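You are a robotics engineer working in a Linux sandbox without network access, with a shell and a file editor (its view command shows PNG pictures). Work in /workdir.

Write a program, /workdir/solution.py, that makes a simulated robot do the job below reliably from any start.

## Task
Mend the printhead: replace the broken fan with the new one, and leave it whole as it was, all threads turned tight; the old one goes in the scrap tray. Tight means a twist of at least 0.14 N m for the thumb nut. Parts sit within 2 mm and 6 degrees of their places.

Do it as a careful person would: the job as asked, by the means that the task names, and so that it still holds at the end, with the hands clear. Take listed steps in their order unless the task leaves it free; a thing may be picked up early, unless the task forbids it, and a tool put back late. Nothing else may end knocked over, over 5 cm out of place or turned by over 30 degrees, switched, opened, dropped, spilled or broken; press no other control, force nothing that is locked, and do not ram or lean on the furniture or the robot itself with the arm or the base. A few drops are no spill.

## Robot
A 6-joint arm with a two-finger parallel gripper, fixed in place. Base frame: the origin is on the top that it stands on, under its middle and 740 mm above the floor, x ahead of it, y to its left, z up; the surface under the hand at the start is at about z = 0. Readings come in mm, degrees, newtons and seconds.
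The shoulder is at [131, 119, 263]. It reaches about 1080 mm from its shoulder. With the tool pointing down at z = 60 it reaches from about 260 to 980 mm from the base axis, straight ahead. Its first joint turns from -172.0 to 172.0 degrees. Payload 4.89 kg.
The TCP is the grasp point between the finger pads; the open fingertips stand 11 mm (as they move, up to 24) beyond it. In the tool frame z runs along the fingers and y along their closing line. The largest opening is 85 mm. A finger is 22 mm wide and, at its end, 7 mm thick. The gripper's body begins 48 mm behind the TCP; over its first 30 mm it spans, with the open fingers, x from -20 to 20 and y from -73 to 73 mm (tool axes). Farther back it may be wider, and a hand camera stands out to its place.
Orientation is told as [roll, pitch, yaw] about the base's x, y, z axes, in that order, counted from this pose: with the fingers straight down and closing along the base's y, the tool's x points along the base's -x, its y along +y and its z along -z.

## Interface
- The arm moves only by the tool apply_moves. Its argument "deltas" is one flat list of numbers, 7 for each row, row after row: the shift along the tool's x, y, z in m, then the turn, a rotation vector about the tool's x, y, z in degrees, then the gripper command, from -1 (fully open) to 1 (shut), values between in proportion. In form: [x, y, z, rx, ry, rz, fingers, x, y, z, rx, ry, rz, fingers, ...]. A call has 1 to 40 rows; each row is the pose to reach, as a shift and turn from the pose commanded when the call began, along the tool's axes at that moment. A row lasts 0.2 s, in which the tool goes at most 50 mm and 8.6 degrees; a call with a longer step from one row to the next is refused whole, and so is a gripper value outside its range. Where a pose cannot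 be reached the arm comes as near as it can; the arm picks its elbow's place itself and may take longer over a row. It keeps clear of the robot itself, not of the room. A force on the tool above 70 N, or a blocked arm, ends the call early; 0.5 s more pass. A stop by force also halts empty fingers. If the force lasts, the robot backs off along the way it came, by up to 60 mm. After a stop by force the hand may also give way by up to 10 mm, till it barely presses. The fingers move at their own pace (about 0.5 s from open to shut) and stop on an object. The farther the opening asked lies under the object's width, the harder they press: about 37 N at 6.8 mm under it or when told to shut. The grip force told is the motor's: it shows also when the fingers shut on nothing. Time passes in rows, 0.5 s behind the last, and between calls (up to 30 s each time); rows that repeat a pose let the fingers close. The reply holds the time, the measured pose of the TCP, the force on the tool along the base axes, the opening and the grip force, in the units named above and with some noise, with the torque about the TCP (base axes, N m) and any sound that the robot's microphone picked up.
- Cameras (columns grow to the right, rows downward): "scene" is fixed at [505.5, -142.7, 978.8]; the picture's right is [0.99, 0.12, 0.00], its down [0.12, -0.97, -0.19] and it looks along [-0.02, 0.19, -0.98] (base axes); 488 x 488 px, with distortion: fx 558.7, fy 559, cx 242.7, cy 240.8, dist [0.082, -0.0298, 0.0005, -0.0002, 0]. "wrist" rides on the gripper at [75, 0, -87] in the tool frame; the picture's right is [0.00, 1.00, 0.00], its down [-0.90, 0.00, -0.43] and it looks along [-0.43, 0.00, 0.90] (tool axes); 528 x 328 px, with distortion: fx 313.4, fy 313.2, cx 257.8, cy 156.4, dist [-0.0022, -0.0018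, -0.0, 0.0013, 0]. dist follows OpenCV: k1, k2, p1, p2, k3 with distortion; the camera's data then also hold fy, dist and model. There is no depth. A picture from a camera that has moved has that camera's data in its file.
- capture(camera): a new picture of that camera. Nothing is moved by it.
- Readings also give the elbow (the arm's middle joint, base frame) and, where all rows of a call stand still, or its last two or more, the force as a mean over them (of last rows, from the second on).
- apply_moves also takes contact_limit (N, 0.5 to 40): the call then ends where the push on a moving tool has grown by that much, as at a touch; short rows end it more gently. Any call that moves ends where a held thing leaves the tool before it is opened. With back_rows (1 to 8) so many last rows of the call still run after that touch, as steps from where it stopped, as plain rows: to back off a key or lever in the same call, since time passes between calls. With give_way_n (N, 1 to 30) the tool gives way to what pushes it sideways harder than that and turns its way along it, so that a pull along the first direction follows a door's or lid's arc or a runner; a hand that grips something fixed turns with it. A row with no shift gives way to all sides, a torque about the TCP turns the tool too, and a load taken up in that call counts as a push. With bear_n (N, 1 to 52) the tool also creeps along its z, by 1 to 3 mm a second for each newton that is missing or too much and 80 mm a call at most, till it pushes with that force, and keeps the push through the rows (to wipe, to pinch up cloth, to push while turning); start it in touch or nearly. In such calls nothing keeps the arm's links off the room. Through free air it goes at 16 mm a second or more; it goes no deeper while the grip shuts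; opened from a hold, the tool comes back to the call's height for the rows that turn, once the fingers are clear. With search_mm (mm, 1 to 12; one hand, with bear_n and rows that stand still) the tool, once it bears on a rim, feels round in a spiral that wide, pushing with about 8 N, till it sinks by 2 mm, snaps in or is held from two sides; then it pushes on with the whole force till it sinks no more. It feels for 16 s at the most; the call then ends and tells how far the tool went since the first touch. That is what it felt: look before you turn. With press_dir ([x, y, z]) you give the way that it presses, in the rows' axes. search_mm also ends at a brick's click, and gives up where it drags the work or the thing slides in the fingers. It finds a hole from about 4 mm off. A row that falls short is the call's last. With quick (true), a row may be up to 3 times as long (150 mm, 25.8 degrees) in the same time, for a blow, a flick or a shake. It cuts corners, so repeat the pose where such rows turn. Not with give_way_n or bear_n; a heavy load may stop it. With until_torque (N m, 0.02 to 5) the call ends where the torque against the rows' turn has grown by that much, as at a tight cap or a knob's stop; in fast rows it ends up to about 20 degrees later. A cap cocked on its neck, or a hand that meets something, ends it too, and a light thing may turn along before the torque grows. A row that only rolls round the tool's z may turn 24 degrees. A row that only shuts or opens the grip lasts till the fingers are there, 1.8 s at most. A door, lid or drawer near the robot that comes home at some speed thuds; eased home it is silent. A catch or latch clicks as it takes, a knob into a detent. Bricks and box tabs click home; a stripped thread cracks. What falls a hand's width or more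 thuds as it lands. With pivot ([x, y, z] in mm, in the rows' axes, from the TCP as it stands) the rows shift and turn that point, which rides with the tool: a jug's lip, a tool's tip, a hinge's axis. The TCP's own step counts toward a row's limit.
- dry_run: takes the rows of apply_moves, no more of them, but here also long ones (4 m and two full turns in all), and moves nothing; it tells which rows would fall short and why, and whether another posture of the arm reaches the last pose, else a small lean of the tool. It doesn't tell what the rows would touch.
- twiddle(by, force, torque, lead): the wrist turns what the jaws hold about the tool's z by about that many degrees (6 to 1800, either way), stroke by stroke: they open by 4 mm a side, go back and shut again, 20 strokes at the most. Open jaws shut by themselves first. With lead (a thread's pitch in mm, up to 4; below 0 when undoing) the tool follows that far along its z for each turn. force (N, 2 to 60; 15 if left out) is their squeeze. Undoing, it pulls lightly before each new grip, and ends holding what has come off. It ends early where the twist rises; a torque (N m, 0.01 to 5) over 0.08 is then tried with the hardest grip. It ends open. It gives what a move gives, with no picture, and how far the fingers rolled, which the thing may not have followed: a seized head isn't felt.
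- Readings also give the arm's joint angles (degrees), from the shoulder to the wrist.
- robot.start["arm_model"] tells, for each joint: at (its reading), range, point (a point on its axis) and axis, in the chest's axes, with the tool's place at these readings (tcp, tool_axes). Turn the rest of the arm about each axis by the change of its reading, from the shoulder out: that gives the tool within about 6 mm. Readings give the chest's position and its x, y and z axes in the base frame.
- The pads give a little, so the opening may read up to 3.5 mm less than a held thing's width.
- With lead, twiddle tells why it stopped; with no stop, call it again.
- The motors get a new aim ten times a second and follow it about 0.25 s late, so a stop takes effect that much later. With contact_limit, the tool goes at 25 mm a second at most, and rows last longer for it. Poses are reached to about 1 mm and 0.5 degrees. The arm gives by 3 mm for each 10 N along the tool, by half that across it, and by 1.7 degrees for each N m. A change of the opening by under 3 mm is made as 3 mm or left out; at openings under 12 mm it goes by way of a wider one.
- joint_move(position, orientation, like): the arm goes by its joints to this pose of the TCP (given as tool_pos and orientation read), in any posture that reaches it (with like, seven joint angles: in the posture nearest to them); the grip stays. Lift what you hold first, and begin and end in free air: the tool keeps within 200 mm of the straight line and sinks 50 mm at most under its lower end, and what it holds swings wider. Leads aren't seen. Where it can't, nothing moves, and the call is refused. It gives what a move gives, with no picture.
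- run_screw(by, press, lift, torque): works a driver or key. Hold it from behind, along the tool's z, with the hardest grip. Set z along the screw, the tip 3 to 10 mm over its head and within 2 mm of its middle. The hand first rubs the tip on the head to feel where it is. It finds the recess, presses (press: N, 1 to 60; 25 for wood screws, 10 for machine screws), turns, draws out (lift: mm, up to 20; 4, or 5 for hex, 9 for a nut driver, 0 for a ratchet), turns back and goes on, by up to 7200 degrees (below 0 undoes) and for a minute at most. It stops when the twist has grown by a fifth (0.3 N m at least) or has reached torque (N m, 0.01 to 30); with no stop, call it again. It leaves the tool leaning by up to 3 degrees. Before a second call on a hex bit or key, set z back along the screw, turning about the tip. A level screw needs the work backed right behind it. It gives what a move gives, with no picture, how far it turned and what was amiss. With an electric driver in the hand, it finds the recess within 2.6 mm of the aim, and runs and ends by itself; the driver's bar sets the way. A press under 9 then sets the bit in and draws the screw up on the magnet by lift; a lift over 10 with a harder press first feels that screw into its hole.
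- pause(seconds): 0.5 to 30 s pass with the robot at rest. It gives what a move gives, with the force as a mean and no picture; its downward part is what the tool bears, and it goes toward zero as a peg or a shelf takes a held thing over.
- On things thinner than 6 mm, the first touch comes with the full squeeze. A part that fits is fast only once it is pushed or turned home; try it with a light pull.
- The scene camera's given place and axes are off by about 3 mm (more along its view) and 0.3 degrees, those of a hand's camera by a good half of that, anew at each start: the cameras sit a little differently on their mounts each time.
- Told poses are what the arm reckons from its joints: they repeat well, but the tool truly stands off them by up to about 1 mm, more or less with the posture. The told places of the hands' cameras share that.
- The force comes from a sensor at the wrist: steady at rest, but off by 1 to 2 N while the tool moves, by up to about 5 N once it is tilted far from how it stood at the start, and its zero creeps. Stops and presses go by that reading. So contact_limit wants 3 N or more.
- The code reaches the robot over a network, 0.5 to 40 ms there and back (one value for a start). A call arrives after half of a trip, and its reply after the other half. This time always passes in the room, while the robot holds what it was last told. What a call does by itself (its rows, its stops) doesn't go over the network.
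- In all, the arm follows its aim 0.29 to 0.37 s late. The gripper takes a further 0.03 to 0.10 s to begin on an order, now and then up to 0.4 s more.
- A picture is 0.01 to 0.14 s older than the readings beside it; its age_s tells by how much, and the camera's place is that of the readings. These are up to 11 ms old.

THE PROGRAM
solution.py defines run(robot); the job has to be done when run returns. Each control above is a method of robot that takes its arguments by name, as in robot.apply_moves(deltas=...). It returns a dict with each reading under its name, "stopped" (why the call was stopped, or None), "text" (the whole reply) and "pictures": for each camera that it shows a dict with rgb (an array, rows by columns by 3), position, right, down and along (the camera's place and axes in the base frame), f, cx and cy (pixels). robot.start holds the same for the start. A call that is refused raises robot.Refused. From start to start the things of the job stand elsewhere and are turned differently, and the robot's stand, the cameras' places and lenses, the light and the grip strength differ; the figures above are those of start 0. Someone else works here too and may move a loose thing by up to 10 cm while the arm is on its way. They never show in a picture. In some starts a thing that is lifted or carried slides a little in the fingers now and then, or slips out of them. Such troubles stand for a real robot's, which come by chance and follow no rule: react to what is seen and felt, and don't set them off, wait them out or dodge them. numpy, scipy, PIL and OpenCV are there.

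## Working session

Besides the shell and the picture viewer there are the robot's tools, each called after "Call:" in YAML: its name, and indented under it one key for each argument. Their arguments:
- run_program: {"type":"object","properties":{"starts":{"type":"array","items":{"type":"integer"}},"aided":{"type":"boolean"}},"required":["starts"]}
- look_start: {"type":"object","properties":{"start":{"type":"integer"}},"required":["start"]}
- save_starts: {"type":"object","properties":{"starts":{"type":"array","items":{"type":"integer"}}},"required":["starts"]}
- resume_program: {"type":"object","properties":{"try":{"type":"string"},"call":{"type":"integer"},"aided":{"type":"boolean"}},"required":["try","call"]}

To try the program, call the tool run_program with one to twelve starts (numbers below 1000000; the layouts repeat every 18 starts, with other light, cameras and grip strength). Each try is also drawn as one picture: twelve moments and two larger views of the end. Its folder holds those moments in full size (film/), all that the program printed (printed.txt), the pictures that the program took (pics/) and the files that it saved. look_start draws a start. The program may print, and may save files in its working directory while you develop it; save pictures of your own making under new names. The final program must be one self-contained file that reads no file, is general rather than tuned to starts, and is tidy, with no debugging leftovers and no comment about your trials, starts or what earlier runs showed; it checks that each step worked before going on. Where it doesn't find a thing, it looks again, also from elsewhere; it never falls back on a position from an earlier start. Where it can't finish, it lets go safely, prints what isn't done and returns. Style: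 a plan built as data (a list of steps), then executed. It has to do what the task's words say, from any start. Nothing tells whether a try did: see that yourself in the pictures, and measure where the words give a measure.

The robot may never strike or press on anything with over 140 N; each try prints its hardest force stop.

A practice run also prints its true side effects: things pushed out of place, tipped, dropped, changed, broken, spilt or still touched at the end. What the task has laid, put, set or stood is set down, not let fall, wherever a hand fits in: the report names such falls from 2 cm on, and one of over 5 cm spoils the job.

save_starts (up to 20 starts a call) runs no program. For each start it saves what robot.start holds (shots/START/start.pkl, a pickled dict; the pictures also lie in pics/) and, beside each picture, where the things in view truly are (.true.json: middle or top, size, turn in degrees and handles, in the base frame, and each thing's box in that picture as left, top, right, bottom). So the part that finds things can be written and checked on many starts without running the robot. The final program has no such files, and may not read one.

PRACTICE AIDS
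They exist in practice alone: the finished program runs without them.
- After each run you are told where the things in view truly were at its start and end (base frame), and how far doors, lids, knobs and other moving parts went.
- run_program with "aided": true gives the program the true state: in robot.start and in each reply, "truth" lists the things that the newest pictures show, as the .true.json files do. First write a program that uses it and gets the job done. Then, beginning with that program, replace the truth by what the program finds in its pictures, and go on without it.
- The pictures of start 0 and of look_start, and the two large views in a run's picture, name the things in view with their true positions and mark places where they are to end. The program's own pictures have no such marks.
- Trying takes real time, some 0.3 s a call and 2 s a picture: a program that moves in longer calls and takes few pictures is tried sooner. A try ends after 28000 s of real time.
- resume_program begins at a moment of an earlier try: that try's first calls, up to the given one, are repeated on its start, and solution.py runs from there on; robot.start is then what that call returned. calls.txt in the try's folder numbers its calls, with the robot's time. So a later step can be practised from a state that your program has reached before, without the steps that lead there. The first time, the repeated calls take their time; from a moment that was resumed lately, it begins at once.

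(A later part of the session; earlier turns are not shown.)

```bash
cd /workdir && cat dev/bench.py dev/wrap.py
```

```text
from arm import *
#--
# ---------------------------------------------------------------- the bench

# Boxes (x from, x to, y from, y to, top) that hold the head without its loose parts, and the tray.
HEAD_BOXES = [(-60, 60, -48, 48, 8), (-35, 35, -32, 32, 16), (-64, 0, -6, 6, 37), (0, 48, -11, 11, 42),
              (-26, 26, -26, 26, 46)] + [(x - 3, x + 3, y - 3, y + 3, STUD_TOP) for x, y in STUDS]
TRAY_BOXES = [(-55, -49, -60, 60, 15), (49, 55, -60, 60, 15), (-55, 55, -60, -54, 15), (-55, 55, 54, 60, 15),
              (-55, 55, -60, 60, -11)]
TRAY_FLOOR = 4.0
MAP_CELL, MAP_HALF = 2.0, 520.0
MAP_STEPS = span(MAP_HALF, MAP_CELL)
TALLEST = 280.0


def box_corners(box):
    return grid(box[:2], box[2:4], [box[4]])


class Chart:
    """Values on a grid over the bench round the head."""

    def __init__(self, middle, values):
        self.middle, self.values, self.grown = middle, values, {0: values}

    def index(self, points):
        return np.round((np.asarray(points)[..., :2] - self.middle + MAP_HALF) / MAP_CELL).astype(np.int32)

    def at(self, points, margin=0):
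        """The greatest value within the margin of each place."""
        if margin not in self.grown:
            self.grown[margin] = cv2.dilate(self.values, disc(margin / MAP_CELL))
        index = np.clip(self.index(points), 0, len(self.values) - 1)
        return self.grown[margin][index[..., 0], index[..., 1]]

    def paint(self, points, value):
        cv2.fillConvexPoly(self.values, cv2.convexHull(self.index(points)[:, ::-1].copy()), float(value))

    def distances(self, free):
        """A chart of how far each place is from one that is not free."""
        return Chart(self.middle, MAP_CELL * cv2.distanceTransform(free.astype(np.uint8), cv2.DIST_L2, 5))


def crowding(terrain, hands, opening):
    """How much the hand at each of these poses would be in the way of things; 0 if well clear."""
    points, level, total = apply(hands, hand_points(opening)), terrain.values.min(), 0
    for margin, over, weight in ((0, 0, 4.0), (4, 2, 0.5), (12, 8, 0.12)):
        tops = terrain.at(points, margin)
        depths = np.where(tops > level + 1, tops + over - points[..., 2], 0).clip(0)
        total += weight * (np.minimum(depths.max(-1), 6) + depths.mean(-1))
    return total


class Bench:
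    """What is known of the bench and the things on it, and the looking that tells it."""

    def __init__(self, robot, arm):
        self.robot, self.arm = robot, arm
        self.mount = np.eye(4)
        self.head = self.seen_bare = self.explained = self.bare = self.tall = self.wide = None
        self.fixtures = 0
        self.bumps = []
        self.where, self.clearness, self.lost = {}, {}, set()

    @property
    def level(self):
        return self.head[2, 3] if self.head is not None else 0.0

    def look(self, camera="wrist", hidden=()):
        picture = self.robot.capture(camera=camera)["pictures"][camera]
        if camera != "wrist":
            return Look(picture)
        fingers = [apply(self.arm.hand, lump) for lump in finger_lumps(self.arm.opening)]
        return Look(picture, self.mount, [*fingers, *hidden])

    def seat(self, name, stud=(0, 0)):
        return self.head @ pose((*stud, kind(name).seat))

    def remember(self, name, m):
        self.where[name] = righted(name, m)
        self.lost.discard(name)
        return self.where[name]

    def lose(self, name, m=None):
        self.where[name] = self.where.get(name, self.head) if m is None else m
        self.lost.add(name)

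    def known(self, without=None):
        return {name: m for name, m in self.where.items() if name != without and name not in self.lost}

    # -- charts

    def extend_map(self, looks):
        """Notes where the bench shows bare. All else is taken to be the taller the wider and farther off it is."""
        if self.seen_bare is None:
            self.seen_bare, self.explained = (Chart(self.head[:2, 3].copy(), np.zeros((len(MAP_STEPS),) * 2, np.uint8))
                                              for _ in range(2))
        middle, seen_bare = self.seen_bare.middle, self.seen_bare.values
        places = grid(middle[0] + MAP_STEPS, middle[1] + MAP_STEPS, [self.level]).reshape(*seen_bare.shape, 3)
        for look in looks:
            uv = look.project(places)
            plain = opened(look.masks["bench"] & ~look.masks["paper"], 3)
            steep = np.linalg.norm(places - look.eye, axis=2) < 1.7 * look.eye[2]
            seen_bare |= look.shows(uv) & (sample(plain, uv) > 0) & steep
        self.explained.paint(ring(100, middle=middle), 1)
        for name, m in self.known().items():
            self.explained.paint(np.vstack([ring(26) + corner for corner in apply(m, kind(name).shape.corners)]), 1)
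        patches = cv2.connectedComponents(seen_bare | self.explained.values)[1]
        other = opened(patches != patches[len(patches) // 2, len(patches) // 2], 6) | self.fixtures
        self.wide = opened(other, 20)
        height = np.maximum(3 * self.explained.distances(other).values,
                            2.5 * self.wide * (np.linalg.norm(places[..., :2] - middle, axis=2) - 200))
        tops = np.where(other, self.level + np.minimum(height, TALLEST), -TALLEST)
        self.tall = Chart(middle, tops.astype(np.float32))
        self.bare = self.explained.distances(closed(seen_bare & ~other, 2))

    def ground(self, without=None):
        """A chart of the heights of the bench and of the known things on it."""
        lumps = [apply(self.head, box_corners(box)) for box in HEAD_BOXES]
        for name, m in self.known(without).items():
            own_lumps = map(box_corners, TRAY_BOXES) if name == "tray" else kind(name).shape.lumps
            lumps += [apply(m, lump) for lump in own_lumps]
        chart = Chart(self.tall.middle, np.full_like(self.tall.values, self.level))
        for lump in sorted(lumps, key=lambda lump: lump[:, 2].max()):
            chart.paint(lump, lump[:, 2].max())
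        return chart

    def terrain(self, without=None):
        """A chart of the heights of all that stands on the bench, known or not."""
        bumps = Chart(self.tall.middle, np.full_like(self.tall.values, self.level))
        for bump in self.bumps:
            bumps.paint(ring(60, middle=bump), bump[2])
        return Chart(bumps.middle, np.maximum.reduce([self.ground(without).values, self.tall.values, bumps.values]))

    # -- finding things

    def cover(self, name, z):
        """The lumps of the other known parts that lie wholly above this height."""
        lumps = [apply(m, lump) for other, m in self.known(name).items() for lump in kind(other).shape.lumps]
        return [lump for lump in lumps if lump[:, 2].min() > z]

    def twins(self, name):
        return [m for other, m in self.known(name).items() if kind(other) is kind(name)]

    def sightings(self, looks, name):
        """Rough places of a thing in pictures from several sides, the likeliest first."""
        own, ground, ranked = kind(name), self.ground(name), []
        bodies = [look.body(own) for look in looks]
        heights = self.level + np.arange(own.height / 2, 105, 8)
        fixtures = ground.distances(np.zeros_like(self.wide) | self.fixtures)
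        patch = np.vstack([ring(own.width / 4, count=8), np.zeros(3)])
        for look, body in zip(looks, bodies):
            found = look.blobs(body, heights[0], *own.area)
            found += look.blobs(look.masks[own.label], heights[0], 60, 700) if own.label else []
            for point in found:
                points = np.array([look.on_level(look.project(point), z) for z in heights])
                points = points[points[:, 2] < ground.at(points, 24) + own.height / 2 + 4]
                votes, shown = 0.0, 1.0
                for other, mask in zip(looks, bodies):
                    uv = other.project(points[:, None] + patch)
                    votes, shown = votes + (sample(mask, uv) * other.shows(uv)).mean(1), shown + other.shows(uv).mean(1)
                point = points[np.argmax(votes / shown)]
                label = look.share(own.label, point + ring(4, own.height / 2)) if own.label else 0
                doubt = (np.linalg.norm(point[:2] - self.where[name][:2, 3]) / 150 + max(0, self.tall.at(point)) / 120
                         - 4 * np.max(votes / shown) - 2 * min(1, 2 * label))
                if (look.share("paper", point[None]) < 0.5 and fixtures.at(point) < 40
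                        and apart(pose(point), self.head) < MAP_HALF - 60
                        and all(np.linalg.norm(point - twin[:3, 3]) > 14 for twin in self.twins(name))):
                    ranked.append((doubt, point))
        return [point for _, point in sorted(ranked, key=lambda entry: entry[0])]

    def hidden_share(self, name, m, eyes):
        """How much of a thing at this pose the known things hide from an eye, or from each of many."""
        points = apply(m, 0.8 * kind(name).shape.corners[::5])
        ahead = unit(eyes[..., None, :] - points)
        rays = points[:, None] + ahead[..., None, :] * np.arange(16, 100, 6)[:, None]
        return (self.ground(name).at(rays) > rays[..., 2] + 2).any(-1).mean(-1)

    def levelled(self, looks, name, m, merit):
        """A fit made exact by the knowledge that the thing lies on the bench, if it does."""
        own = kind(name)
        gap = own.shape.foot(m) - self.level
        if abs(gap) > 3.5:
            return m, merit
        if tilt_of(m) < (12 if own.shape is NUT else 3):
            flat = pose((*m[:2, 3], self.level + own.height / 2), yaw_of(m))
            fit = refine(looks, own, flat, (2, 2, 0.2, 0.1, 0.1, 2))
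        else:
            fit = refine(looks, own, lifted(m, -gap), (3, 3, 0.2, 1, 1, 1))
        return fit if fit[1] > merit - 0.06 else (m, merit)

    def identify(self, looks, name, near):
        """Fits a thing, however it lies, to looks from several sides; True if it is there."""
        own, ground, twins = kind(name), self.ground(name), self.twins(name)
        if name == "tray":
            seeds = nudge(grid(near[0] + span(24, 4), near[1] + span(24, 4), [self.level + 15], [0], [0], span(90, 6)))
            m, merit = best_fit(looks, own, seeds, (4, 4, 0.2, 0.1, 0.1, 5), blur=3)
        else:
            hidden = self.cover(name, near[2] + own.width / 2 + 8) + [apply(twin, own.shape.corners) for twin in twins]
            looks = [look.behind(hidden) for look in looks]
            m, merit = self.levelled(looks, name, *fit_any_way(looks, own, near, ground))
        note("identify", name, (m, merit))
        floating = own.shape.foot(m) > ground.at(m[:3, 3], own.width) + 25
        if merit < 0.48 or floating or any(np.linalg.norm(m[:3, 3] - twin[:3, 3]) < 12 for twin in twins):
            return False
        last = self.where[name]
        false_alarm = np.linalg.norm(m[:3, 3] - last[:3, 3]) < 4
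        self.clearness[name] = 0.7 * self.clearness.get(name, merit) if false_alarm else merit
        alike = [righted(name, m) @ pose(yaw=turn) for turn in range(0, 360, own.period)]
        self.remember(name, max(alike, key=lambda option: option[:3, 0] @ last[:3, 0]))
        return True

    def confirm(self, name, hidden=()):
        """The pose of a thing by a new picture; a setback if it does not show where it should."""
        own, last = kind(name), self.where[name]
        looks = [self.look(hidden=[*hidden, *self.cover(name, apply(last, own.shape.corners)[:, 2].max() + 5)])]
        seeds = nudged(last, grid(span(6, 2), span(6, 2), span(2, 2), [0], [0], span(6, 3)))
        flat = name == "tray" or (own.shape is NUT and tilt_of(last) < 2)
        spread = (2, 2, 0.3, 0.2, 0.2, 2) if flat else (2, 2, 2, 2.5, 2.5, 2.5)
        fits = [refine(looks, own, last, spread),
                best_fit(looks, own, seeds[seeds[:, 2, 3] == last[2, 3]] if flat else seeds, spread, tries=2)]
        m, merit = max((self.levelled(looks, name, *fit) for fit in fits), key=lambda fit: fit[1])
        note("confirm", name, (m, merit))
        if merit > 0.68 * self.clearness.get(name, 0.9):
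            return self.remember(name, m)
        if self.hidden_share(name, last, looks[0].eye) > 0.5:
            return last
        self.lose(name)
        raise Setback(f"the {name} is not where it was")

    def nut_height(self, look, stud):
        """How far over its seat a nut stands on this stud, or None."""
        seat = self.seat("nut", stud)
        seeds = np.array([lifted(seat, dz) for dz in np.arange(-1.0, 8)])
        m, merit = best_fit([look], kind("nut"), seeds, (0.15, 0.15, 2, 0.3, 0.3, 0.1), tries=1)
        note("nut on stud", stud, (m, merit))
        height = m[2, 3] - seat[2, 3]
        return height if merit > 0.5 and apart(m, seat) < 1.5 and height > -2.5 else None

    def fit_held(self, name, expected, give):
        """The pose of the held part, or None; `give` is how far it may be off in x, y and z."""
        own = kind(name)
        looks = [self.look(hidden=self.cover(name, apply(expected, own.shape.corners)[:, 2].max() + 5))]
        spread = (*give, 0.5, 0.5, 0.5) if own.shape is NUT else (2, 2, 2, 2, 2, 1)
        fits = [refine(looks, own, lifted(expected, dz), spread) for dz in (0, -3.5)[:1 + (give[2] > 1)]]
        m, merit = max(fits[0], *((m, merit - 0.04) for m, merit in fits), key=lambda fit: fit[1])
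        if own.shape is not NUT or merit < 0.45:
            seeds = nudged(expected, grid(span(12, 1.5), [0], span(9, 3), [0], span(24, 4), [0]), self.arm.hand)
            other, other_merit = best_fit(looks, own, seeds, (2, 1, 2, 0.7, 3, 1), self.arm.hand, tries=2)
            if other_merit > merit + (0.25 if own.shape is NUT else 0.04):
                m, merit = other, other_merit
        note("held", name, (m, merit), as_vector(inv(self.arm.hand) @ m))
        return m if merit > 0.46 else None


# ======== practice only
import pickle as _pk, time as _time, traceback as _tb
np.set_printoptions(precision=2, suppress=True, linewidth=200)
_LOG = open("trace.txt", "w"); _REC = []; _STATE = {}; _STOP = False; _DROP = 0; _JOB = []; _RNG = []; _SEEN = []
_N = {"nut": "thumb nut", "guard": "fan guard", "duct": "fan duct", "old fan": "broken fan", "new fan": "new fan", "tray": "scrap tray"}
def _fmt(a):
    if isinstance(a, tuple) and len(a) == 2 and (a[0] is None or getattr(a[0], "shape", 0) == (4, 4)):
        return "None" if a[0] is None else f"{a[0][:3,3]} yaw {yaw_of(a[0]):.1f} tilt {tilt_of(a[0]):.1f} merit {a[1]:.2f}"
    return f"{a:.2f}" if isinstance(a, float) else str(a)
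def note(*a):
    extra = ""
    if len(a) > 1 and _REC and "truth" in _REC[-1][2]:
        nm = _N.get("nut" if a[1].startswith("nut") else a[1]) if isinstance(a[1], str) else ("thumb nut" if a[0] == "nut on stud" else None)
        extra = " TRUE " + str([(x["centre"], x["yaw"], x["tilt"]) for x in _REC[-1][2]["truth"] if x["name"] == nm and "centre" in x]) if nm else ""
    _LOG.write("   # " + " ".join(_fmt(x) for x in a) + extra + "\n"); _LOG.flush()
_print = print
def print(*a):
    (_print(a[0][:110]) if (not a[0].startswith("done") or "inspect" in a[0]) and _SEEN.count(a[0]) < (1 if _STRESS or _DROP else 2) and not (_DROP and "slipped" in a[0]) else None); _SEEN.append(a[0]); _LOG.write("== " + " ".join(map(str, a)) + "\n"); _LOG.flush()
class _Spy:
    def __init__(s, r): s.r = r; s.start = r.start; s.Refused = r.Refused; s.pics = 0
    def __getattr__(s, name):
        def call(**kw):
            job = _JOB[0] if _JOB else None
            if (_DROP and name == "apply_moves" and job and job.held and job.arm.load and len(kw["deltas"]) >= 35 and kw["deltas"][6] == 1
                    and np.abs(np.reshape(kw["deltas"], (-1, 7))[-1, :3]).max() > 0.03 and _RNG[0].random() < _DROP):
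                rows = np.reshape(kw["deltas"], (-1, 7)); k = _RNG[0].integers(1, len(rows) - 1); rows = rows[:k + 3].copy()
                rows[k:, 6] = 1 - 2 * min(85, job.arm.load + 8) / 85; rows[k + 1:, :6] = rows[k + 1, :6]
                r = s.r.apply_moves(deltas=[float(x) for x in rows.ravel()]); _REC.append(("inject", {}, {}))
                _LOG.write(f"{len(_REC)} INJECT drop of {job.held} at {r['tool_pos']}\n"); None
                r = dict(r, stopped="a held thing left the tool")
                _REC.pop()
            else:
                r = getattr(s.r, name)(**kw)
            k = {a: (len(b) // 7 if a == "deltas" else b) for a, b in kw.items()}
            _REC.append((name, kw, {a: b for a, b in r.items() if a != "pictures"}))
            if name == "capture":
                s.pics += 1; _LOG.write(f"{len(_REC)} capture {kw['camera']} pic {s.pics}\n")
            elif name == "dry_run":
                if "would" in r["text"]: _LOG.write(f"{len(_REC)} dry {r['text'][:140]}\n")
            elif "tool_pos" in r:
                ex = {a: b for a, b in r.items() if a in ("fingers rolled", "strokes") or "sound" in a or "heard" in a}
                _LOG.write(f"{len(_REC)} {name[:5]} {list(k.values())} t{r['t']} {r['tool_pos']} {r['orientation']} F{r['ft_force']} Tz{r['wrist_torque'][2]} w{r['grip_width']} f{r['finger_force']} j7 {r['joint angles'][6]} {ex or ''} {(r['stopped'] or '')[:75]}\n")
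            return r
        return call
_STRESS = 0
def _toss(job, name):
    b, arm, rng = job.bench, job.arm, _RNG[0]
    job.fetch(name)
    if rng.random() < 0.25: at = apply(b.where["tray"], ring(rng.uniform(40, 70))[rng.integers(24)])
    else: at = apply(b.head, ring(rng.uniform(30, 50) if "nut" in name else rng.uniform(42, 72))[rng.integers(24)])
    job.travel(job.over(at, 40, rng.uniform(-100, 100)))
    b.lose(name, arm.hand @ job.in_hand); job.held = None; arm.open_to(arm.load + 14); _LOG.write(f"TOSSED {name}\n")
_run = run; _attempt = attempt
def attempt(job, title, step, arguments):
    b = job.bench; _JOB[:] = [job]
    _STATE[title] = dict(call=len(_REC), mount=b.mount, head=b.head, where=dict(b.where), lost=set(b.lost), clearness=dict(b.clearness))
    if title == "undo the first nut":
        t = b.terrain(); im = np.dstack([np.clip(b.bare.values * 4, 0, 160), np.clip(b.bare.values * 4, 0, 160), np.where(t.values > b.level + 1, np.clip(t.values + 60, 0, 255), 0)]).astype(np.uint8)
        cv2.imwrite("map.png", im[::-1, ::-1])
        if _STOP: raise SystemExit
    if _STRESS and title == "put the broken fan in the scrap tray":
        for k in range(_STRESS):
            name = _RNG[0].choice(["duct", "duct", "duct", "guard", "guard", "new fan", "new fan", "nut 1", "nut 2"])
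            if not (_attempt(job, f"stress {k} drop {name}", _toss, (str(name),)) and _attempt(job, f"stress {k} {name}", Job.take_off, (str(name),))):
                _print("STRESS FAILED", k, name); raise SystemExit
    def logged(job, *a):
        try: return step(job, *a)
        except (Setback, Missing): raise
        except Exception: _LOG.write(_tb.format_exc()); _print("EXCEPTION"); raise
    return _attempt(job, title, logged, arguments)
def run(robot):
    t = _time.time(); _RNG.append(np.random.default_rng(int(robot.start["pictures"]["wrist"]["rgb"].sum())))
    try: _run(_Spy(robot))
    except SystemExit: pass
    except Exception: _LOG.write(_tb.format_exc()); raise
    finally:
        _LOG.write(f"wall {_time.time() - t:.0f}\n"); _LOG.flush(); _pk.dump((_REC, _STATE), open("rec.pkl", "wb"))
```

```bash
cd /workdir && cat dev/arm.py dev/grasp.py
```

```text
from find import *
#--
# ---------------------------------------------------------------- the arm
# The hand's frame sits at the TCP with z up the fingers and y along their closing line;
# the wrist camera is on its -x side.

TO_TOOL = np.array([-1.0, 1.0, -1.0])
FULL_OPENING = 85.0
WRIST_RANGE = 155.0
WRIST_MIDDLE = (0, 0, 242.0)


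class Setback(Exception):
    """A step went wrong in a way that a fresh look and a new attempt may mend."""


class Bump(Setback):
    """The hand ran into something."""


def finger_reach(opening):
    """How far the fingertips stand beyond the TCP."""
    return float(np.interp(opening, (0, 22, 30, 50, 60, 72, 85), (24, 24.3, 23.8, 21.4, 19.2, 15.9, 11.1)))


def finger_lumps(opening):
    """The corners of both fingers with their links."""
    tip, half = -finger_reach(opening), opening / 2
    slices = ((12, (0, 9), tip - 1), (12, (0, 17), tip + 12), (14, (0, 24), tip + 30), (20, (0, 36), 48))
    return [np.array([(sx * x, side * (half + y), z) for x, ys, z in slices for y in ys for sx in (1, -1)])
            for side in (1, -1)]


def hand_points(opening):
    """Points all over the fingers, the gripper's body, the camera and the wrist."""
    tip, half = -finger_reach(opening), opening / 2
    finger = (((0, 7.5), 0), ((0, 10), 7), ((0, 14), 14), ((0, 9, 18), 22), ((0, 10, 21), 30), ((0, 12, 26), 39))
    slices = [(span(11, 5.5), half + np.array(ys), [tip + z]) for ys, z in finger]
    slices += [(span(18, 12), half + np.array((0, 11, 22, 32)), [tip + 48]),
               (span(20, 10), np.linspace(0, 73, 7), (50, 70)),
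               (span(42, 14), (0, 20, 42), [82]),
               (np.linspace(-100, -55, 4), (0, 12, 24), (68, 105))]
    points = np.vstack([grid(*axes) for axes in slices])
    rings = [ring(52, z) for z in (100, 120, 145, 170)] + [ring(60, 215), ring(140, 235)]
    return np.vstack([points, points * (1, -1, 1), *rings])


def lean(hands):
    """Degrees by which hands lean away from the camera's side, and along their closing line."""
    up = hands[..., 2, :3]
    return np.degrees(np.arctan2(-up[..., 0], up[..., 2])), np.degrees(np.arcsin(np.clip(up[..., 1], -1, 1)))


def upright_enough(hands):
    pitch, roll = lean(hands)
    return (pitch > -43) & (pitch < 56) & (np.abs(roll) < 47)


class Arm:
    """Moves, always reckoned from the measured pose."""

    def __init__(self, robot):
        self.robot = robot
        self.fingers = -1.0
        self.load = None
        self._read(robot.start)
        self.eye = apply(inv(self.hand), robot.start["pictures"]["wrist"]["position"])
        self.pillar = np.add(robot.start["arm_model"]["point"][0], robot.start["chest position"])[:2]
        x, y = self.hand[:2, 3] - self.pillar
        self.side_offset = math.hypot(x, y) * math.sin(math.atan2(y, x) - math.radians(self.joints[0]))
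        self.wrist_zero = wrap(self.joints[6] - self.joints[0] + yaw_of(self.hand))

    def _read(self, reply):
        roll, pitch, yaw = reply["orientation"]
        self.hand = pose(reply["tool_pos"], yaw, pitch, roll)
        self.opening = reply["grip_width"]
        self.force = np.array(reply["ft_force"], float)
        self.joints = reply["joint angles"]
        self.stopped = reply["stopped"] or ""
        if self.load is not None and (self.opening < self.load - 6 or "left the tool" in self.stopped):
            self.load = None
            raise Setback("the part slipped out of the fingers")

    @property
    def at(self):
        return self.hand[:3, 3].copy()

    def heading(self, xyz):
        """The hand's yaw at this place with the wrist in the middle of its range."""
        x, y = np.asarray(xyz)[:2] - self.pillar
        swing = math.asin(min(1.0, max(-1.0, self.side_offset / max(1.0, math.hypot(x, y)))))
        return math.degrees(math.atan2(y, x) - swing) + self.wrist_zero

    def wrist(self, goal):
        return wrap(self.heading(goal[:3, 3]) - yaw_of(goal))

    def way(self, goal, pace, start=None):
        """Poses on the straight way to a goal, one for each row; the wrist turns within its range."""
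        start = self.hand if start is None else start
        wrist = self.joints[6] + wrap(self.wrist(start) - self.joints[6]) if start is self.hand else self.wrist(start)
        turn = self.heading(goal[:3, 3]) - self.wrist(goal) - self.heading(start[:3, 3]) + wrist
        turn += wrap(yaw_of(goal) - yaw_of(start) - turn)
        tip = as_vector(inv(pose(yaw=turn) @ start) @ goal)[3:]
        shift = goal[:3, 3] - start[:3, 3]
        count = max(1, math.ceil(max(np.linalg.norm(shift) / pace, (abs(turn) + np.linalg.norm(tip)) / 8)))
        shares = np.arange(1, count + 1) / count
        poses = np.array([pose(yaw=share * turn) @ start @ nudge(np.r_[0, 0, 0, share * tip]) for share in shares])
        poses[:, :3, 3] = start[:3, 3] + np.outer(shares, shift)
        return poses

    def _rows(self, poses):
        """The rows for some poses; their turns count on past half a turn."""
        rows, turn = [], np.zeros(3)
        for m in poses:
            shift, short = np.split(as_vector(inv(self.hand) @ m), 2)
            turn = min(short, short - 360 * unit(short), key=lambda option: np.linalg.norm(option - turn))
            rows += [*(shift * TO_TOOL / 1000), *(turn * TO_TOOL), self.fingers]
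        return [float(number) for number in rows]

    def swing(self, goal):
        """Poses that swing the hand about the robot's pillar till it bears as the goal does."""
        angle, axis = wrap(self.heading(goal[:3, 3]) - self.heading(self.at)), pose((*self.pillar, 0))
        angles = np.linspace(0, angle, math.ceil(abs(angle) / 2) + 1)[1:]
        return [axis @ pose(yaw=part) @ inv(axis) @ self.hand for part in angles]

    def can_follow(self, way, *further):
        """Whether the arm gets along a way and on to some further poses."""
        stages = [*way[::len(way) // 25 + 1], way[-1], *further]
        return "would fall short" not in self.robot.dry_run(deltas=self._rows(stages))

    def follow(self, poses, rest=0, guard=None):
        """Runs through poses. With a guard (N) it stops at a touch and returns False."""
        poses = list(poses) + [poses[-1]] * rest
        limits = {"contact_limit": guard} if guard else {}
        while poses:
            turned = np.cumsum([angle_between(a, b) for a, b in zip([self.hand] + poses, poses[:40])])
            count = int((turned < 170).sum())
            batch, poses = poses[:count], poses[count:]
            reply = self.robot.apply_moves(deltas=self._rows(batch), **limits)
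            self._read(reply)
            if self.stopped and guard:
                return False
            if self.stopped:
                raise Bump("the hand met something on its way")
            miss = as_vector(inv(self.hand) @ batch[-1])
            if "out of reach" in reply["text"] and (np.linalg.norm(miss[:3]) > 6 or np.linalg.norm(miss[3:]) > 4):
                raise Setback("the arm fell short of a pose")
        return True

    def move(self, goal, pace=35.0, rest=0, guard=None):
        return self.follow(self.way(goal, pace), rest, guard)

    def settle(self, goal, within=0.45):
        """Takes out what is left of the error at a pose nearby."""
        for _ in range(4):
            x, y, z = (inv(self.hand) @ goal)[:3, 3]
            if math.hypot(x, y) < within and abs(z) < 2 * within and angle_between(self.hand, goal) < 1.5 * within:
                break
            self.move(goal, pace=10, rest=1)

    def rise(self, dz, pace=35.0, rest=0, guard=None):
        return self.move(lifted(self.hand, dz), pace, rest, guard)

    def open_to(self, opening):
        self.load = None
        self.fingers = 1 - 2 * opening / FULL_OPENING
        if abs(self.opening - opening) > 1.5:
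            self.follow([self.hand], rest=1)

    def grip(self, width):
        """Shuts the fingers; True if they hold something of this width."""
        self.fingers = 1.0
        self.follow([self.hand], rest=2)
        self.load = width if -3.5 < self.opening - width < 2.2 else None
        return self.load is not None

    def twiddle(self, degrees, lead, torque):
        """Turns a nut for a while; True if it ends holding the nut."""
        self.load = None
        reply = self.robot.twiddle(by=degrees, lead=math.copysign(lead, degrees), force=15, torque=torque)
        self._read(reply)
        holding = reply["finger_force"] > 5 and self.opening > 12
        self.load = self.opening if holding else None
        self.fingers = 1.0 if holding else 1 - 2 * max(self.opening, 32) / FULL_OPENING
        return holding
from bench import *
#--
# ---------------------------------------------------------------- grasps

# hand: its pose in the part's frame; square: whether it comes straight down on the part's top;
# cost: for a small patch under the pads and for the regrasps that are needed after it; opening: on the way in.
Grasp = namedtuple("Grasp", "hand width square cost opening", defaults=[None])
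REGRASP_COST = 7.0
PLAY, LEAST_PLAY = 14.0, 6.0
STROKE = 50.0


def rests(name):
    """The directions of a part's frame that may point down as it is laid, with the regrasps then left."""
    shape = kind(name).shape
    sides = [(-1, 0, 0)] if shape is DUCT else ring(1, count=72 if shape is NUT else 4)
    return [(np.array(down, float), left) for down, left in
            [((0, 0, -1), 0), ((0, 0, 1), 0 if shape is GUARD else 2)] + [(side, 1) for side in sides]]


def ways_to_lay(name, in_hand, width):
    """Hand poses over the origin that stand the held part on the level, each with its cost, the best first."""
    points, ways = hand_points(width), []
    for down, left in rests(name):
        x, y, z = -in_hand[:3, :3] @ down
        if abs(y) < 0.1 and z > 0.5:
            hand = pose(roll=math.degrees(math.asin(y))) @ pose(pitch=-math.degrees(math.atan2(x, z)))
            part = hand @ in_hand
            hand = pose((-part[0, 3], -part[1, 3], -kind(name).shape.foot(part))) @ hand
            poke = max(0.0, 0.3 - apply(hand, points)[:, 2].min())
            if upright_enough(hand) and poke < 6:
                ways.append((REGRASP_COST * left + 0.8 * poke + tilt_of(hand) / 60 + 20 * abs(y), hand))
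    return sorted(ways, key=lambda way: way[0])


def side_grips(own):
    """Grasps on a part's sides at all slants; the less of the pads bears, the more they cost."""
    is_nut, reach = own.shape is NUT, finger_reach(own.width)
    side = grid([0], [0], span(5, 0.5)) if is_nut else grid(span(25, 1), [0], span(own.height / 2, 0.5))
    deepest = 5.5 if is_nut else own.height / 2 - 2.4
    turns = range(0, own.period, 180 if own.shape is DUCT else 90)
    bites = deepest - np.arange(0, 12, 2)
    for turn, pitch, bite, aside in grid(turns, range(-180, 180, 10), bites, span(5 * is_nut, 5)):
        hand = pose(pitch=pitch) @ pose((aside, 0, reach - bite))
        x, _, z = apply(inv(hand), side).T
        overlap = 3 * (is_nut and abs(hand[2, 0]) > 0.85)
        bearing = ((np.abs(x) <= 11 - 1.5 * is_nut) & (z >= overlap - reach)).mean() / (1 if is_nut else 0.44)
        if bearing > 0.3:
            yield Grasp(own.middle @ pose(yaw=turn) @ hand, own.width, pitch == aside == 0 and bite > deepest - 3,
                        3 * max(0, 1 - bearing) + abs(aside) / 10)


def face_grips(own):
    """Grasps on a plate's faces."""
    for spin, turn in grid(range(0, own.period, 10), (90, 270)):
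        hand = pose(yaw=spin, pitch=90) @ pose((0, 0, finger_reach(own.height) + 10), turn)
        yield Grasp(hand, own.height, False, REGRASP_COST)


@functools.cache
def grasps(name):
    """All grasps of a part, each with the cost of what is then left to do."""
    own, found = kind(name), []
    for grasp in itertools.chain(side_grips(own), () if own.shape is NUT else face_grips(own)):
        ways = ways_to_lay(name, inv(grasp.hand), grasp.width)
        cost = grasp.cost + (0 if grasp.square else REGRASP_COST + (ways[0][0] if ways else 4 * REGRASP_COST))
        hands = [pose(yaw=turn) @ grasp.hand for turn in range(0, 360, own.period)]
        found += [grasp._replace(hand=hand, cost=cost + (play < PLAY), opening=grasp.width + play)
                  for hand in hands for play in (PLAY, LEAST_PLAY)]
    return found


def grasps_at(name, m, level):
    """The grasps of a part at this pose over a bench at this level, their hand poses and their costs."""
    every = grasps(name)
    hands = m @ np.array([grasp.hand for grasp in every])
    options, hands = list(itertools.compress(every, upright_enough(hands))), hands[upright_enough(hands)]
    costs = np.array([grasp.cost + tilt_of(hand) / 60 for grasp, hand in zip(options, hands)])
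    for width in {grasp.width for grasp in options}:
        some = np.array([grasp.width == width for grasp in options])
        costs[some] += 10 * np.maximum(0, level + 0.9 - apply(hands[some], hand_points(width))[..., 2].min(1))
    return options, hands, costs


def pushes(points, terrain, level):
    """Level strokes of the shut fingers against a part with these points: their starts, ends and costs."""
    middle, found = points.mean(0), []
    for heading in range(0, 360, 15):
        frame = pose((*middle[:2], points[:, 2].min()), heading)
        x, y, z = apply(inv(frame), points).T
        pushed = points + np.multiply.outer(np.linspace(0, STROKE, 11), frame[:3, 0])[:, None]
        sunk = terrain.at(pushed) > pushed[..., 2] + 3
        blocked = 60 * np.logical_or.accumulate(sunk & ~sunk[0]).mean()
        hemmed = 3 * np.mean(terrain.at(pushed[-1], 24) > level + 1)
        for aside, tip, turn in grid(span(16, 8), (2, 10, 20, 30, 45), range(0, 360, 90)):
            met = (np.abs(y - aside) < 7) & (z > tip + 4)
            if met.any():
                start, end = (frame @ pose((x[met].min() + ahead, aside, tip + finger_reach(0)), turn)
                              for ahead in (-19, STROKE - 9))
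                found.append((start, end, blocked + hemmed + tip / 40 + abs(aside) / 16))
    return map(np.array, zip(*found))
```

```bash
cd /workdir && cat dev/geo.py dev/find.py
```

```text
"""Replaces the broken fan of a printhead.

The printhead, the scrap tray and the new fan are found by their colours and measured by fitting
their edges to pictures from the wrist camera. The thumb nuts, the guard and the duct are laid
aside, the fans are swapped, and the stack is built up again and tightened. PLAN, at the end of
the file, lists the steps. Each step checks its result, and after a setback it is tried afresh.
"""
import copy
import functools
import itertools
import math
from collections import namedtuple

import cv2
import numpy as np
from scipy import ndimage
from scipy.spatial import ConvexHull
from scipy.spatial.transform import Rotation


# ---------------------------------------------------------------- geometry (mm, degrees)

def wrap(angle, period=360.0):
    return (angle + period / 2) % period - period / 2


def pose(xyz=(0, 0, 0), yaw=0.0, pitch=0.0, roll=0.0):
    """A 4x4 pose: rolled about x, pitched about y, turned about z, then shifted."""
    m = np.eye(4)
    m[:3, :3] = Rotation.from_euler("xyz", [roll, pitch, yaw], degrees=True).as_matrix()
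    m[:3, 3] = xyz
    return m


def nudge(vector):
    """The pose made of a shift and a rotation vector; also many at once."""
    vector = np.asarray(vector, float)
    flat = vector.reshape(-1, 6)
    m = np.tile(np.eye(4), (len(flat), 1, 1))
    m[:, :3, :3] = Rotation.from_rotvec(flat[:, 3:], degrees=True).as_matrix()
    m[:, :3, 3] = flat[:, :3]
    return m.reshape(vector.shape[:-1] + (4, 4))


def nudged(m, vector, axes=np.eye(4)):
    """Pose m shifted, and turned about its own middle, along the axes of another pose."""
    pivot = axes.copy()
    pivot[:3, 3] = m[:3, 3]
    return pivot @ nudge(vector) @ inv(pivot) @ m


def as_vector(m):
    return np.r_[m[:3, 3], Rotation.from_matrix(m[:3, :3]).as_rotvec(degrees=True)]


def inv(m):
    return np.linalg.inv(m)


def apply(m, points):
    """Points carried by a pose, or by each of many."""
    shift = m[:3, 3] if m.ndim == 2 else m[:, None, :3, 3]
    return np.asarray(points, float) @ np.swapaxes(m[..., :3, :3], -1, -2) + shift


def unit(vectors):
    return vectors / (np.linalg.norm(vectors, axis=-1, keepdims=True) + 1e-9)


def yaw_of(m):
    return math.degrees(math.atan2(m[1, 0] - m[0, 1], m[0, 0] + m[1, 1]))


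def tilt_of(m):
    return math.degrees(math.acos(min(1.0, max(-1.0, m[2, 2]))))


def lifted(m, dz):
    return pose((0, 0, dz)) @ m


def apart(a, b):
    """Level distance between two poses."""
    return float(np.hypot(*(a[:2, 3] - b[:2, 3])))


def angle_between(a, b):
    return float(np.linalg.norm(as_vector(inv(a) @ b)[3:]))


def grid(*axes):
    return np.stack(np.meshgrid(*axes, indexing="ij"), -1).reshape(-1, len(axes))


def span(half, step):
    n = int(round(half / step))
    return np.arange(-n, n + 1) * float(step)


def ring(radius, z=0.0, count=24, middle=(0, 0)):
    turn = np.linspace(0, 2 * np.pi, count, endpoint=False)
    return np.column_stack([middle[0] + radius * np.cos(turn), middle[1] + radius * np.sin(turn), np.full(count, z)])


def disc(radius):
    size = 2 * max(1, int(round(radius))) + 1
    return cv2.getStructuringElement(cv2.MORPH_ELLIPSE, (size, size))


def opened(mask, radius):
    return cv2.morphologyEx(mask.astype(np.uint8), cv2.MORPH_OPEN, disc(radius))


def closed(mask, radius):
    return cv2.morphologyEx(mask.astype(np.uint8), cv2.MORPH_CLOSE, disc(radius))


def sample(image, uv):
    """Bilinear values of an image at pixel positions of any shape; 0 outside it."""
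    flat = np.ascontiguousarray(uv, np.float32).reshape(-1, 2)
    count = len(flat)
    flat = np.vstack([flat, np.zeros((-count % 1024, 2), np.float32)]).reshape(-1, 1024, 2)
    values = cv2.remap(image, flat, None, cv2.INTER_LINEAR)
    return values.reshape((-1,) + image.shape[2:])[:count].reshape(uv.shape[:-1] + image.shape[2:])


# ---------------------------------------------------------------- pictures

class View:
    """A picture with its camera; `mount` corrects the camera's told pose."""

    def __init__(self, picture, mount=np.eye(4)):
        self.rgb = np.asarray(picture["rgb"], np.float32)
        self.smooth = cv2.GaussianBlur(self.rgb, (0, 0), 0.8)
        self.told = np.eye(4)
        axes = np.column_stack([picture["right"], picture["down"], picture["along"]])
        self.told[:3, :3] = Rotation.from_matrix(axes).as_matrix()
        self.told[:3, 3] = picture["position"]
        self.frame = self.told @ mount
        self.focal = np.array([picture["f"], picture.get("fy", picture["f"])], float)
        self.centre = np.array([picture["cx"], picture["cy"]], float)
        self.dist = np.asarray(picture.get("dist", np.zeros(5)), float)

    @property
    def eye(self):
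        return self.frame[:3, 3]

    def _distort(self, xy):
        k1, k2, p1, p2, k3 = self.dist
        x, y = xy[..., 0], xy[..., 1]
        r2 = np.minimum(x * x + y * y, 1.5)
        radial = 1 + r2 * (k1 + r2 * (k2 + r2 * k3))
        return np.stack([x * radial + 2 * p1 * x * y + p2 * (r2 + 2 * x * x),
                         y * radial + p1 * (r2 + 2 * y * y) + 2 * p2 * x * y], -1)

    def project(self, points, frame=None):
        frame = self.frame if frame is None else frame
        local = (np.asarray(points, float) - frame[:3, 3]) @ frame[:3, :3]
        xy = np.clip(local[..., :2] / np.maximum(local[..., 2:], 1.0), -5, 5)
        return self._distort(xy) * self.focal + self.centre

    def ray(self, uv):
        seen = (np.asarray(uv, float) - self.centre) / self.focal
        xy = seen.copy()
        for _ in range(8):
            xy += seen - self._distort(xy)
        direction = np.concatenate([xy, np.ones(xy.shape[:-1] + (1,))], -1) @ self.frame[:3, :3].T
        return unit(direction)

    def on_level(self, uv, z):
        direction = self.ray(uv)
        return self.eye + direction * ((z - self.eye[2]) / np.minimum(direction[..., 2:], -1e-3))

    def inside(self, uv, margin=2):
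        rows, cols = self.rgb.shape[:2]
        return ((uv[..., 0] > margin) & (uv[..., 0] < cols - 1 - margin)
                & (uv[..., 1] > margin) & (uv[..., 1] < rows - 1 - margin))

    def mm_per_px(self, point):
        return float(np.linalg.norm(np.asarray(point) - self.eye) / self.focal[0])
from shapes import *
#--
# ---------------------------------------------------------------- colours

class Look(View):
    """A picture with masks of its colours, judged against the bench, its commonest plain grey."""

    def __init__(self, picture, mount=np.eye(4), hidden=()):
        super().__init__(picture, mount)
        soft = cv2.GaussianBlur(self.rgb, (0, 0), 1.3) + 8
        level = np.log(soft)
        steep = np.sqrt(sum((cv2.Sobel(level, cv2.CV_32F, *axis, ksize=3) / 8) ** 2
                            for axis in ((1, 0), (0, 1))).max(2))
        grey = soft.mean(2)
        dull = (steep < 0.02) & (np.ptp(soft, axis=2) < 0.38 * grey) & (grey > 65) & (grey < 205)
        bench = np.median(soft[dull] if dull.sum() > 500 else soft.reshape(-1, 3), axis=0)
        r, g, b = np.moveaxis((self.smooth + 8) / bench, 2, 0)
        light = (r + g + b) / 3
        tint = (np.maximum(np.maximum(r, g), b) - np.minimum(np.minimum(r, g), b)) / light
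        self.clear = self._blotted(np.ones(grey.shape, np.uint8), hidden)
        masks = {
            "brass": (b < 0.68 * g) & (r > 1.05 * g) & (r < 1.9 * g),
            "teal": (g > 1.4 * r) & (b > 0.76 * g) & (b < 1.15 * g),
            "green": (g > 1.3 * r) & (b < 0.74 * g) & (g > 0.3),
            "red": (r > 1.9 * g) & (r > 1.9 * b),
            "white": (light > min(1.4, 235 / bench.mean())) & (tint < 0.35),
            "black": (light < 0.5) & (tint < 0.45),
            "tan": (r > 1.1 * b) & (r < 1.6 * b) & (r < 1.25 * g) & (g > b) & (light < 1.45),
            "bench": (light > 0.55) & (light < 1.4) & (tint < 0.16) & (steep < 0.035),
        }
        self.masks = {colour: mask * self.clear for colour, mask in masks.items()}
        self.masks["paper"] = self._paper()

    def _blotted(self, mask, lumps):
        for lump in lumps:
            cv2.fillConvexPoly(mask, cv2.convexHull(self.project(lump).astype(np.int32)), 0)
        return mask

    def behind(self, lumps):
        """The same look without what these convex lumps hide."""
        look = copy.copy(self)
        look.clear = self._blotted(self.clear.copy(), lumps)
        return look

    def _paper(self):
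        """Where large white sheets are, with all that is drawn on them."""
        white = opened(closed(self.masks["white"], 2), 2)
        paper = np.zeros_like(white)
        for contour in cv2.findContours(white, cv2.RETR_EXTERNAL, cv2.CHAIN_APPROX_SIMPLE)[0]:
            hull = cv2.convexHull(contour)
            corners = self.on_level(hull[:, 0].astype(float), 100.0)[:, :2]
            if cv2.contourArea(corners.astype(np.float32)) > 6000:
                cv2.fillConvexPoly(paper, hull, 1)
        return paper

    def shows(self, uv, margin=2):
        return self.inside(uv, margin) & (sample(self.clear, uv) > 0)

    def share(self, colour, points):
        """Which part of these points of the base frame shows this colour."""
        uv = self.project(points)
        uv = uv[self.shows(uv)]
        return float(sample(self.masks[colour], uv).mean()) if len(uv) else 0.0

    def body(self, own):
        """Where things of this kind's colour are, with their labels and holes filled in."""
        mask = self.masks[own.colour]
        if own.label:
            _, patches, stats, _ = cv2.connectedComponentsWithStats(self.masks[own.label])
            large = stats[:, cv2.CC_STAT_AREA] * (self.eye[2] / self.focal[0]) ** 2 > 2500
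            mask = (mask | self.masks[own.label]) & ~cv2.dilate(large[patches] * self.masks[own.label], disc(2))
        return ndimage.binary_fill_holes(opened(closed(mask, 1), 1)).astype(np.uint8)

    def blobs(self, mask, z, least, most):
        """Middles, on level z, of the patches of a mask whose area (mm2) is in this range."""
        _, _, stats, middles = cv2.connectedComponentsWithStats(mask)
        found = []
        for pixels, uv in zip(stats[1:, cv2.CC_STAT_AREA], middles[1:]):
            if pixels < 8:
                continue
            here, right, below = self.on_level(uv + [(0, 0), (1, 0), (0, 1)], z)
            if least < pixels * abs(np.cross(right - here, below - here)[2]) < most:
                found.append(here)
        return found


def guess_heads(look):
    """Rough poses of what looks like the whole printhead, the likeliest first."""
    nuts = look.blobs(closed(look.masks["brass"], 1), 96, 120, 1300)
    top, around = grid(span(24, 4), span(24, 4), [84.0]), ring(95, 20, 60)
    ranked = []
    for a in nuts:
        for b in nuts:
            gap = np.linalg.norm(a - b)
            if not 46 < gap < 68:
                continue
            head = pose((*(a + b)[:2] / 2, 0), math.degrees(math.atan2(*(a - b)[1::-1])) - 45)
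            white = look.share("white", apply(head, top))
            paper = max(look.share(colour, apply(head, around)) for colour in ("paper", "white"))
            score = min(white, 0.4) + 0.6 * spout_share(look, head) - 2 * paper - abs(gap - 56.6) / 40
            if white > 0.15 and score > 0:
                ranked.append((score, head))
    return [head for _, head in sorted(ranked, key=lambda entry: -entry[0])]


def spout_share(look, head):
    return look.share("teal", apply(head, grid([30, 34, 38], span(12, 4), [71.0])))


# ---------------------------------------------------------------- fitting shapes to pictures

def in_picture(look, edges, m, frame):
    """Pixels of edges at pose m (or at many), and the outward unit normals there."""
    to_camera = inv(frame) @ m
    sight = edges.points - inv(to_camera)[..., None, :3, 3]
    across = np.cross(edges.along, sight)
    across *= np.sign((across * edges.out).sum(-1, keepdims=True))
    normals = unit(across @ np.swapaxes(to_camera[..., :2, :3], -1, -2))
    return look.project(apply(m, edges.points), frame), normals


def find_edges(look, uv, normals, reach):
    """For each pixel the likeliest edge along its normal: how far off it lies, and a weight."""
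    steps = span(reach + 1, 0.5)
    across = np.column_stack([normals[:, 1], -normals[:, 0]])
    line = uv[:, None] + steps[:, None] * normals[:, None]
    profile = sum(sample(look.smooth, line + k * across[:, None]) for k in (-0.8, 0, 0.8)) / 3
    slope = np.sqrt(((profile[:, 2:] - profile[:, :-2]) ** 2).mean(2))
    before, here, after = slope[:, :-2], slope[:, 1:-1], slope[:, 2:]
    steps = steps[2:-2]
    merit = np.where((here >= before) & (here > after), np.sqrt(here) * np.exp(-(steps / reach) ** 2), 0)
    best = (np.arange(len(uv)), merit.argmax(1))
    bend = np.minimum(before[best] - 2 * here[best] + after[best], -1e-6)
    offset = steps[best[1]] + np.clip(0.25 * (before[best] - after[best]) / bend, -0.5, 0.5)
    return offset, here[best] ** 2 / (here[best] ** 2 + 3.5 ** 2) * (merit[best] > 0)


def fit_edges(looks, shape, place, spread, reaches, start=0.0):
    """Least squares of a shape's edges against pictures.

    `place(x)` gives the shape's pose and a correction of the camera for the unknowns x, whose
    prior is zero with the given spread. Each sort of edge may also seem a little wider or
    narrower, as blur and glare make it. Returns x and the share of edge points that fit.
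    """
    count, sorts = len(spread), BAR + 1
    prior = np.r_[np.asarray(spread, float) ** -2, np.full(sorts, 0.15 ** -2)]
    x, share = np.zeros(count) + start, 0.0
    for reach in reaches:
        m, mount = place(x)
        varied = [place(x + 0.01 * step) for step in np.eye(count)]
        rows, offsets, weights = [], [], []
        for look in looks:
            edges, bounding = shape.seen_from(apply(inv(m), look.eye))
            uv, normals = in_picture(look, edges, m, look.frame @ mount)
            moved = [look.project(apply(other, edges.points), look.frame @ shift) for other, shift in varied]
            slopes = np.column_stack([((p - uv) * normals).sum(1) / 0.01 for p in moved])
            offset, weight = find_edges(look, uv, normals, reach)
            shown = look.shows(uv, reach + 3)
            rows.append(np.hstack([slopes, np.eye(sorts)[np.where(bounding, ROUND, edges.sort)]])[shown])
            offsets.append(offset[shown])
            weights.append(weight[shown])
        matrix, offsets, weights = map(np.concatenate, (rows, offsets, weights))
        change = np.zeros(len(prior))
        for scale in (reach, reach / 2, reach / 4, reach / 4):
            trust = weights / (1 + ((offsets - matrix @ change) / scale) ** 2) ** 2 / 0.5 ** 2
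            pull = matrix.T @ (trust * offsets)
            pull[:count] -= prior[:count] * x
            change = np.linalg.solve(matrix.T @ (trust[:, None] * matrix) + np.diag(prior), pull)
        x = x + change[:count]
        fitting = np.minimum(1, 1.5 * weights) * (np.abs(offsets - matrix @ change) < 0.8)
        share = float(fitting.sum() / max(len(fitting), 50 * len(looks)))
    return x, share


def calibrate(looks, head):
    """The camera's true seat on its mount, and the head's pose, from looks all round the head."""
    shape, fits = head_top(), []
    for shift in sorted(grid(span(9, 3), span(9, 3), span(6, 6)), key=np.linalg.norm):
        fits.append(fit_edges(looks, shape, lambda x: (head @ nudge(x[:6]), nudge(x[6:])),
                              (5, 5, 0.05, 0.1, 0.1, 5, 3, 3, 3, 0.3, 0.3, 0.3), (6, 5, 4, 3, 2, 2, 1.5, 1.5),
                              np.r_[np.zeros(6), shift, np.zeros(3)]))
        if fits[-1][1] > 0.78:
            break
    x, share = max(fits, key=lambda fit: fit[1])
    return inv(looks[0].told) @ looks[0].frame @ nudge(x[6:]), head @ nudge(x[:6]), share


def colour_merit(looks, own, m):
    """How well (0 to 1) the colours agree with a thing at pose m: its body, and the side its label is on."""
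    bodies, labels = [], []
    for look in looks:
        eye = apply(inv(m), look.eye)
        edges, bounding = own.shape.seen_from(eye)
        bodies.append(look.share(own.colour, apply(m, (edges.points - 1.8 * edges.out)[bounding])))
        face = unit(eye)[2]
        if own.label and abs(face) > 0.3:
            label = look.share(own.label, apply(m, ring(4.5, math.copysign(own.height / 2, face))))
            labels.append(label if face > 0 else 1 - label)
    return min(1.0, 0.3 + 1.4 * np.mean(bodies)) * min(1.0, 0.4 + 0.8 * np.mean(labels or [1.0]))


def refine(looks, own, guess, spread, axes=np.eye(4)):
    """The pose near a guess at which a thing fits the pictures, and its merit (0 to 1)."""
    x, share = fit_edges(looks, own.shape, lambda x: (nudged(guess, x, axes), np.eye(4)), spread, (4, 3, 2, 2, 1.5))
    m = nudged(guess, x, axes)
    return m, share * colour_merit(looks, own, m)


class Rater:
    """Rates many poses of a thing at once, by blurred edges and by where its colour ends."""

    def __init__(self, looks, own, near, blur):
        self.looks, self.fields = looks, []
        self.edges = pick(own.shape.edges, slice(None, None, 3))
        for look in looks:
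            pixels = max(0.7, blur / look.mm_per_px(near))
            soft = cv2.GaussianBlur(look.rgb, (0, 0), 1.0)
            gx, gy = (cv2.Sobel(soft, cv2.CV_32F, *axis, ksize=3) / 8 for axis in ((1, 0), (0, 1)))
            strength = (gx * gx + gy * gy).mean(2, keepdims=True)
            lie = np.dstack([(gx * gx - gy * gy).mean(2), (2 * gx * gy).mean(2)])
            lie /= np.sqrt(strength * (strength + 100) + 1e-6)
            body = look.body(own).astype(np.float32)
            ends = np.dstack([cv2.Sobel(body, cv2.CV_32F, *axis, ksize=3) / -8 for axis in ((1, 0), (0, 1))])
            field = np.dstack([lie, 3 * ends]) * cv2.erode(look.clear, disc(1))[..., None]
            self.fields.append(pixels * cv2.GaussianBlur(field, (0, 0), pixels))

    def __call__(self, poses):
        if len(poses) > 1500:
            return np.concatenate([self(some) for some in np.array_split(poses, len(poses) // 1000 + 1)])
        total = 0
        for look, field in zip(self.looks, self.fields):
            seen, bounding = facing(self.edges, unit(apply(inv(poses), look.eye[None]) - self.edges.points))
            uv, normals = in_picture(look, self.edges, poses, look.frame)
            (a, b, c, d), (x, y) = np.moveaxis(sample(field, uv), 2, 0), np.moveaxis(normals, 2, 0)
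            total += ((a * (x * x - y * y) + b * 2 * x * y) * seen).sum(1) / (seen.sum(1) + 5)
            total += ((c * x + d * y) * bounding).sum(1) / (bounding.sum(1) + 5)
        return total


def best_fit(looks, own, seeds, spread, axes=np.eye(4), tries=3, blur=1.0):
    """The best fitting pose, and its merit, from many seeds that each may be off by the spread."""
    chance = np.random.default_rng(0)
    near = seeds[:, :3, 3].mean(0)
    rate = Rater(looks, own, near, blur)
    chosen = []
    for m in seeds[np.argsort(-rate(seeds))[:600]]:
        if len(chosen) < 3 * tries and all(np.abs(m[:3, 3] - other[:3, 3]).max() > 5 or m[:3, 2] @ other[:3, 2] < 0.9
                                           or abs(m[:3, 0] @ other[:3, 0]) < 0.9 for other in chosen):
            chosen.append(m)
    for scale in (0.7, 0.5, 0.35, 0.25, 0.15):
        if scale == 0.35 and blur > 1:
            rate = Rater(looks, own, near, 1.0)
        noise = np.vstack([np.zeros(6), chance.normal(size=(60, 6)) * spread * scale])
        swarms = np.array([nudged(m, noise, axes) for m in chosen])
        scores = rate(swarms.reshape(-1, 4, 4)).reshape(len(chosen), -1)
        chosen = swarms[np.arange(len(chosen)), scores.argmax(1)]
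    best = chosen[np.argsort(-scores.max(1))[:tries]]
    return max((refine(looks, own, m, spread, axes) for m in best), key=lambda fit: fit[1])


def fit_any_way(looks, own, near, ground):
    """The pose, and its merit, of a thing that lies in any attitude within about 45 mm of a point."""
    level = ground.values.min()
    places = grid(near[0] + span(45, 3), near[1] + span(45, 3), level + np.arange(6.0, 112, 3))
    borne = (places[:, 2] > ground.at(places)) & (places[:, 2] < ground.at(places, 24) + 0.6 * own.width)
    density = np.where(borne, 1.0, 0.3)
    for look in looks:
        sigma = 0.3 * own.width / look.mm_per_px(near)
        body = np.where(look.clear, look.body(own), 0.3).astype(np.float32)
        density = density * (0.1 + sample(cv2.GaussianBlur(body, (0, 0), sigma), look.project(places)))
    middle = places[density.argmax()]
    chance = np.random.default_rng(0)
    count = {15: 1500, 90: 5000}.get(own.period, 8000)
    seeds = nudge(np.column_stack([middle + chance.normal(size=(count, 3)) * own.width / np.array([14, 14, 9]),
                                   Rotation.random(count, 0).as_rotvec(degrees=True)]))
    flat = np.array([pose(yaw=yaw) @ side for yaw in range(0, own.period, 6) for side in (np.eye(4), FLIP)])
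    seeds[:count // 3, :3, :3] = flat[chance.integers(len(flat), size=count // 3), :3, :3]
    corners = apply(seeds[::2], own.shape.corners)
    seeds[::2, 2, 3] -= (corners[..., 2] - ground.at(corners)).min(1)
    seeds[:, 2, 3] += np.maximum(0, level - own.shape.foot(seeds))
    m, _ = best_fit(looks, own, seeds, (4, 4, 4, 10, 10, 10), tries=5, blur=own.width / 20)
    if own.shape is NUT:
        attitudes = [pose(yaw=yaw, pitch=pitch) for pitch in (0, 42, 90, 140, 180)
                     for yaw in range(0, 360, 30 if pitch % 180 else 360)]
        twins = [m] + [pose((m @ own.middle)[:3, 3]) @ attitude @ inv(own.middle) for attitude in attitudes]
    else:
        yaws = (0, 90) if own.shape is GUARD else (0,)
        twins = [m @ pose(yaw=yaw) @ side for yaw in yaws for side in (np.eye(4), FLIP)]

    def likelihood(fit):
        corners = apply(fit[0], own.shape.corners)
        depth = ground.at(corners) - corners[:, 2]
        sunk = (corners[:, 2].min() < level - 2.5) + 5 * np.mean((depth > 2.5) & (depth < 9))
        return fit[1] * (1 - 0.3 * min(1.0, sunk))

    return max((refine(looks, own, twin, (3, 3, 3, 6, 6, 6)) for twin in twins), key=likelihood)
```

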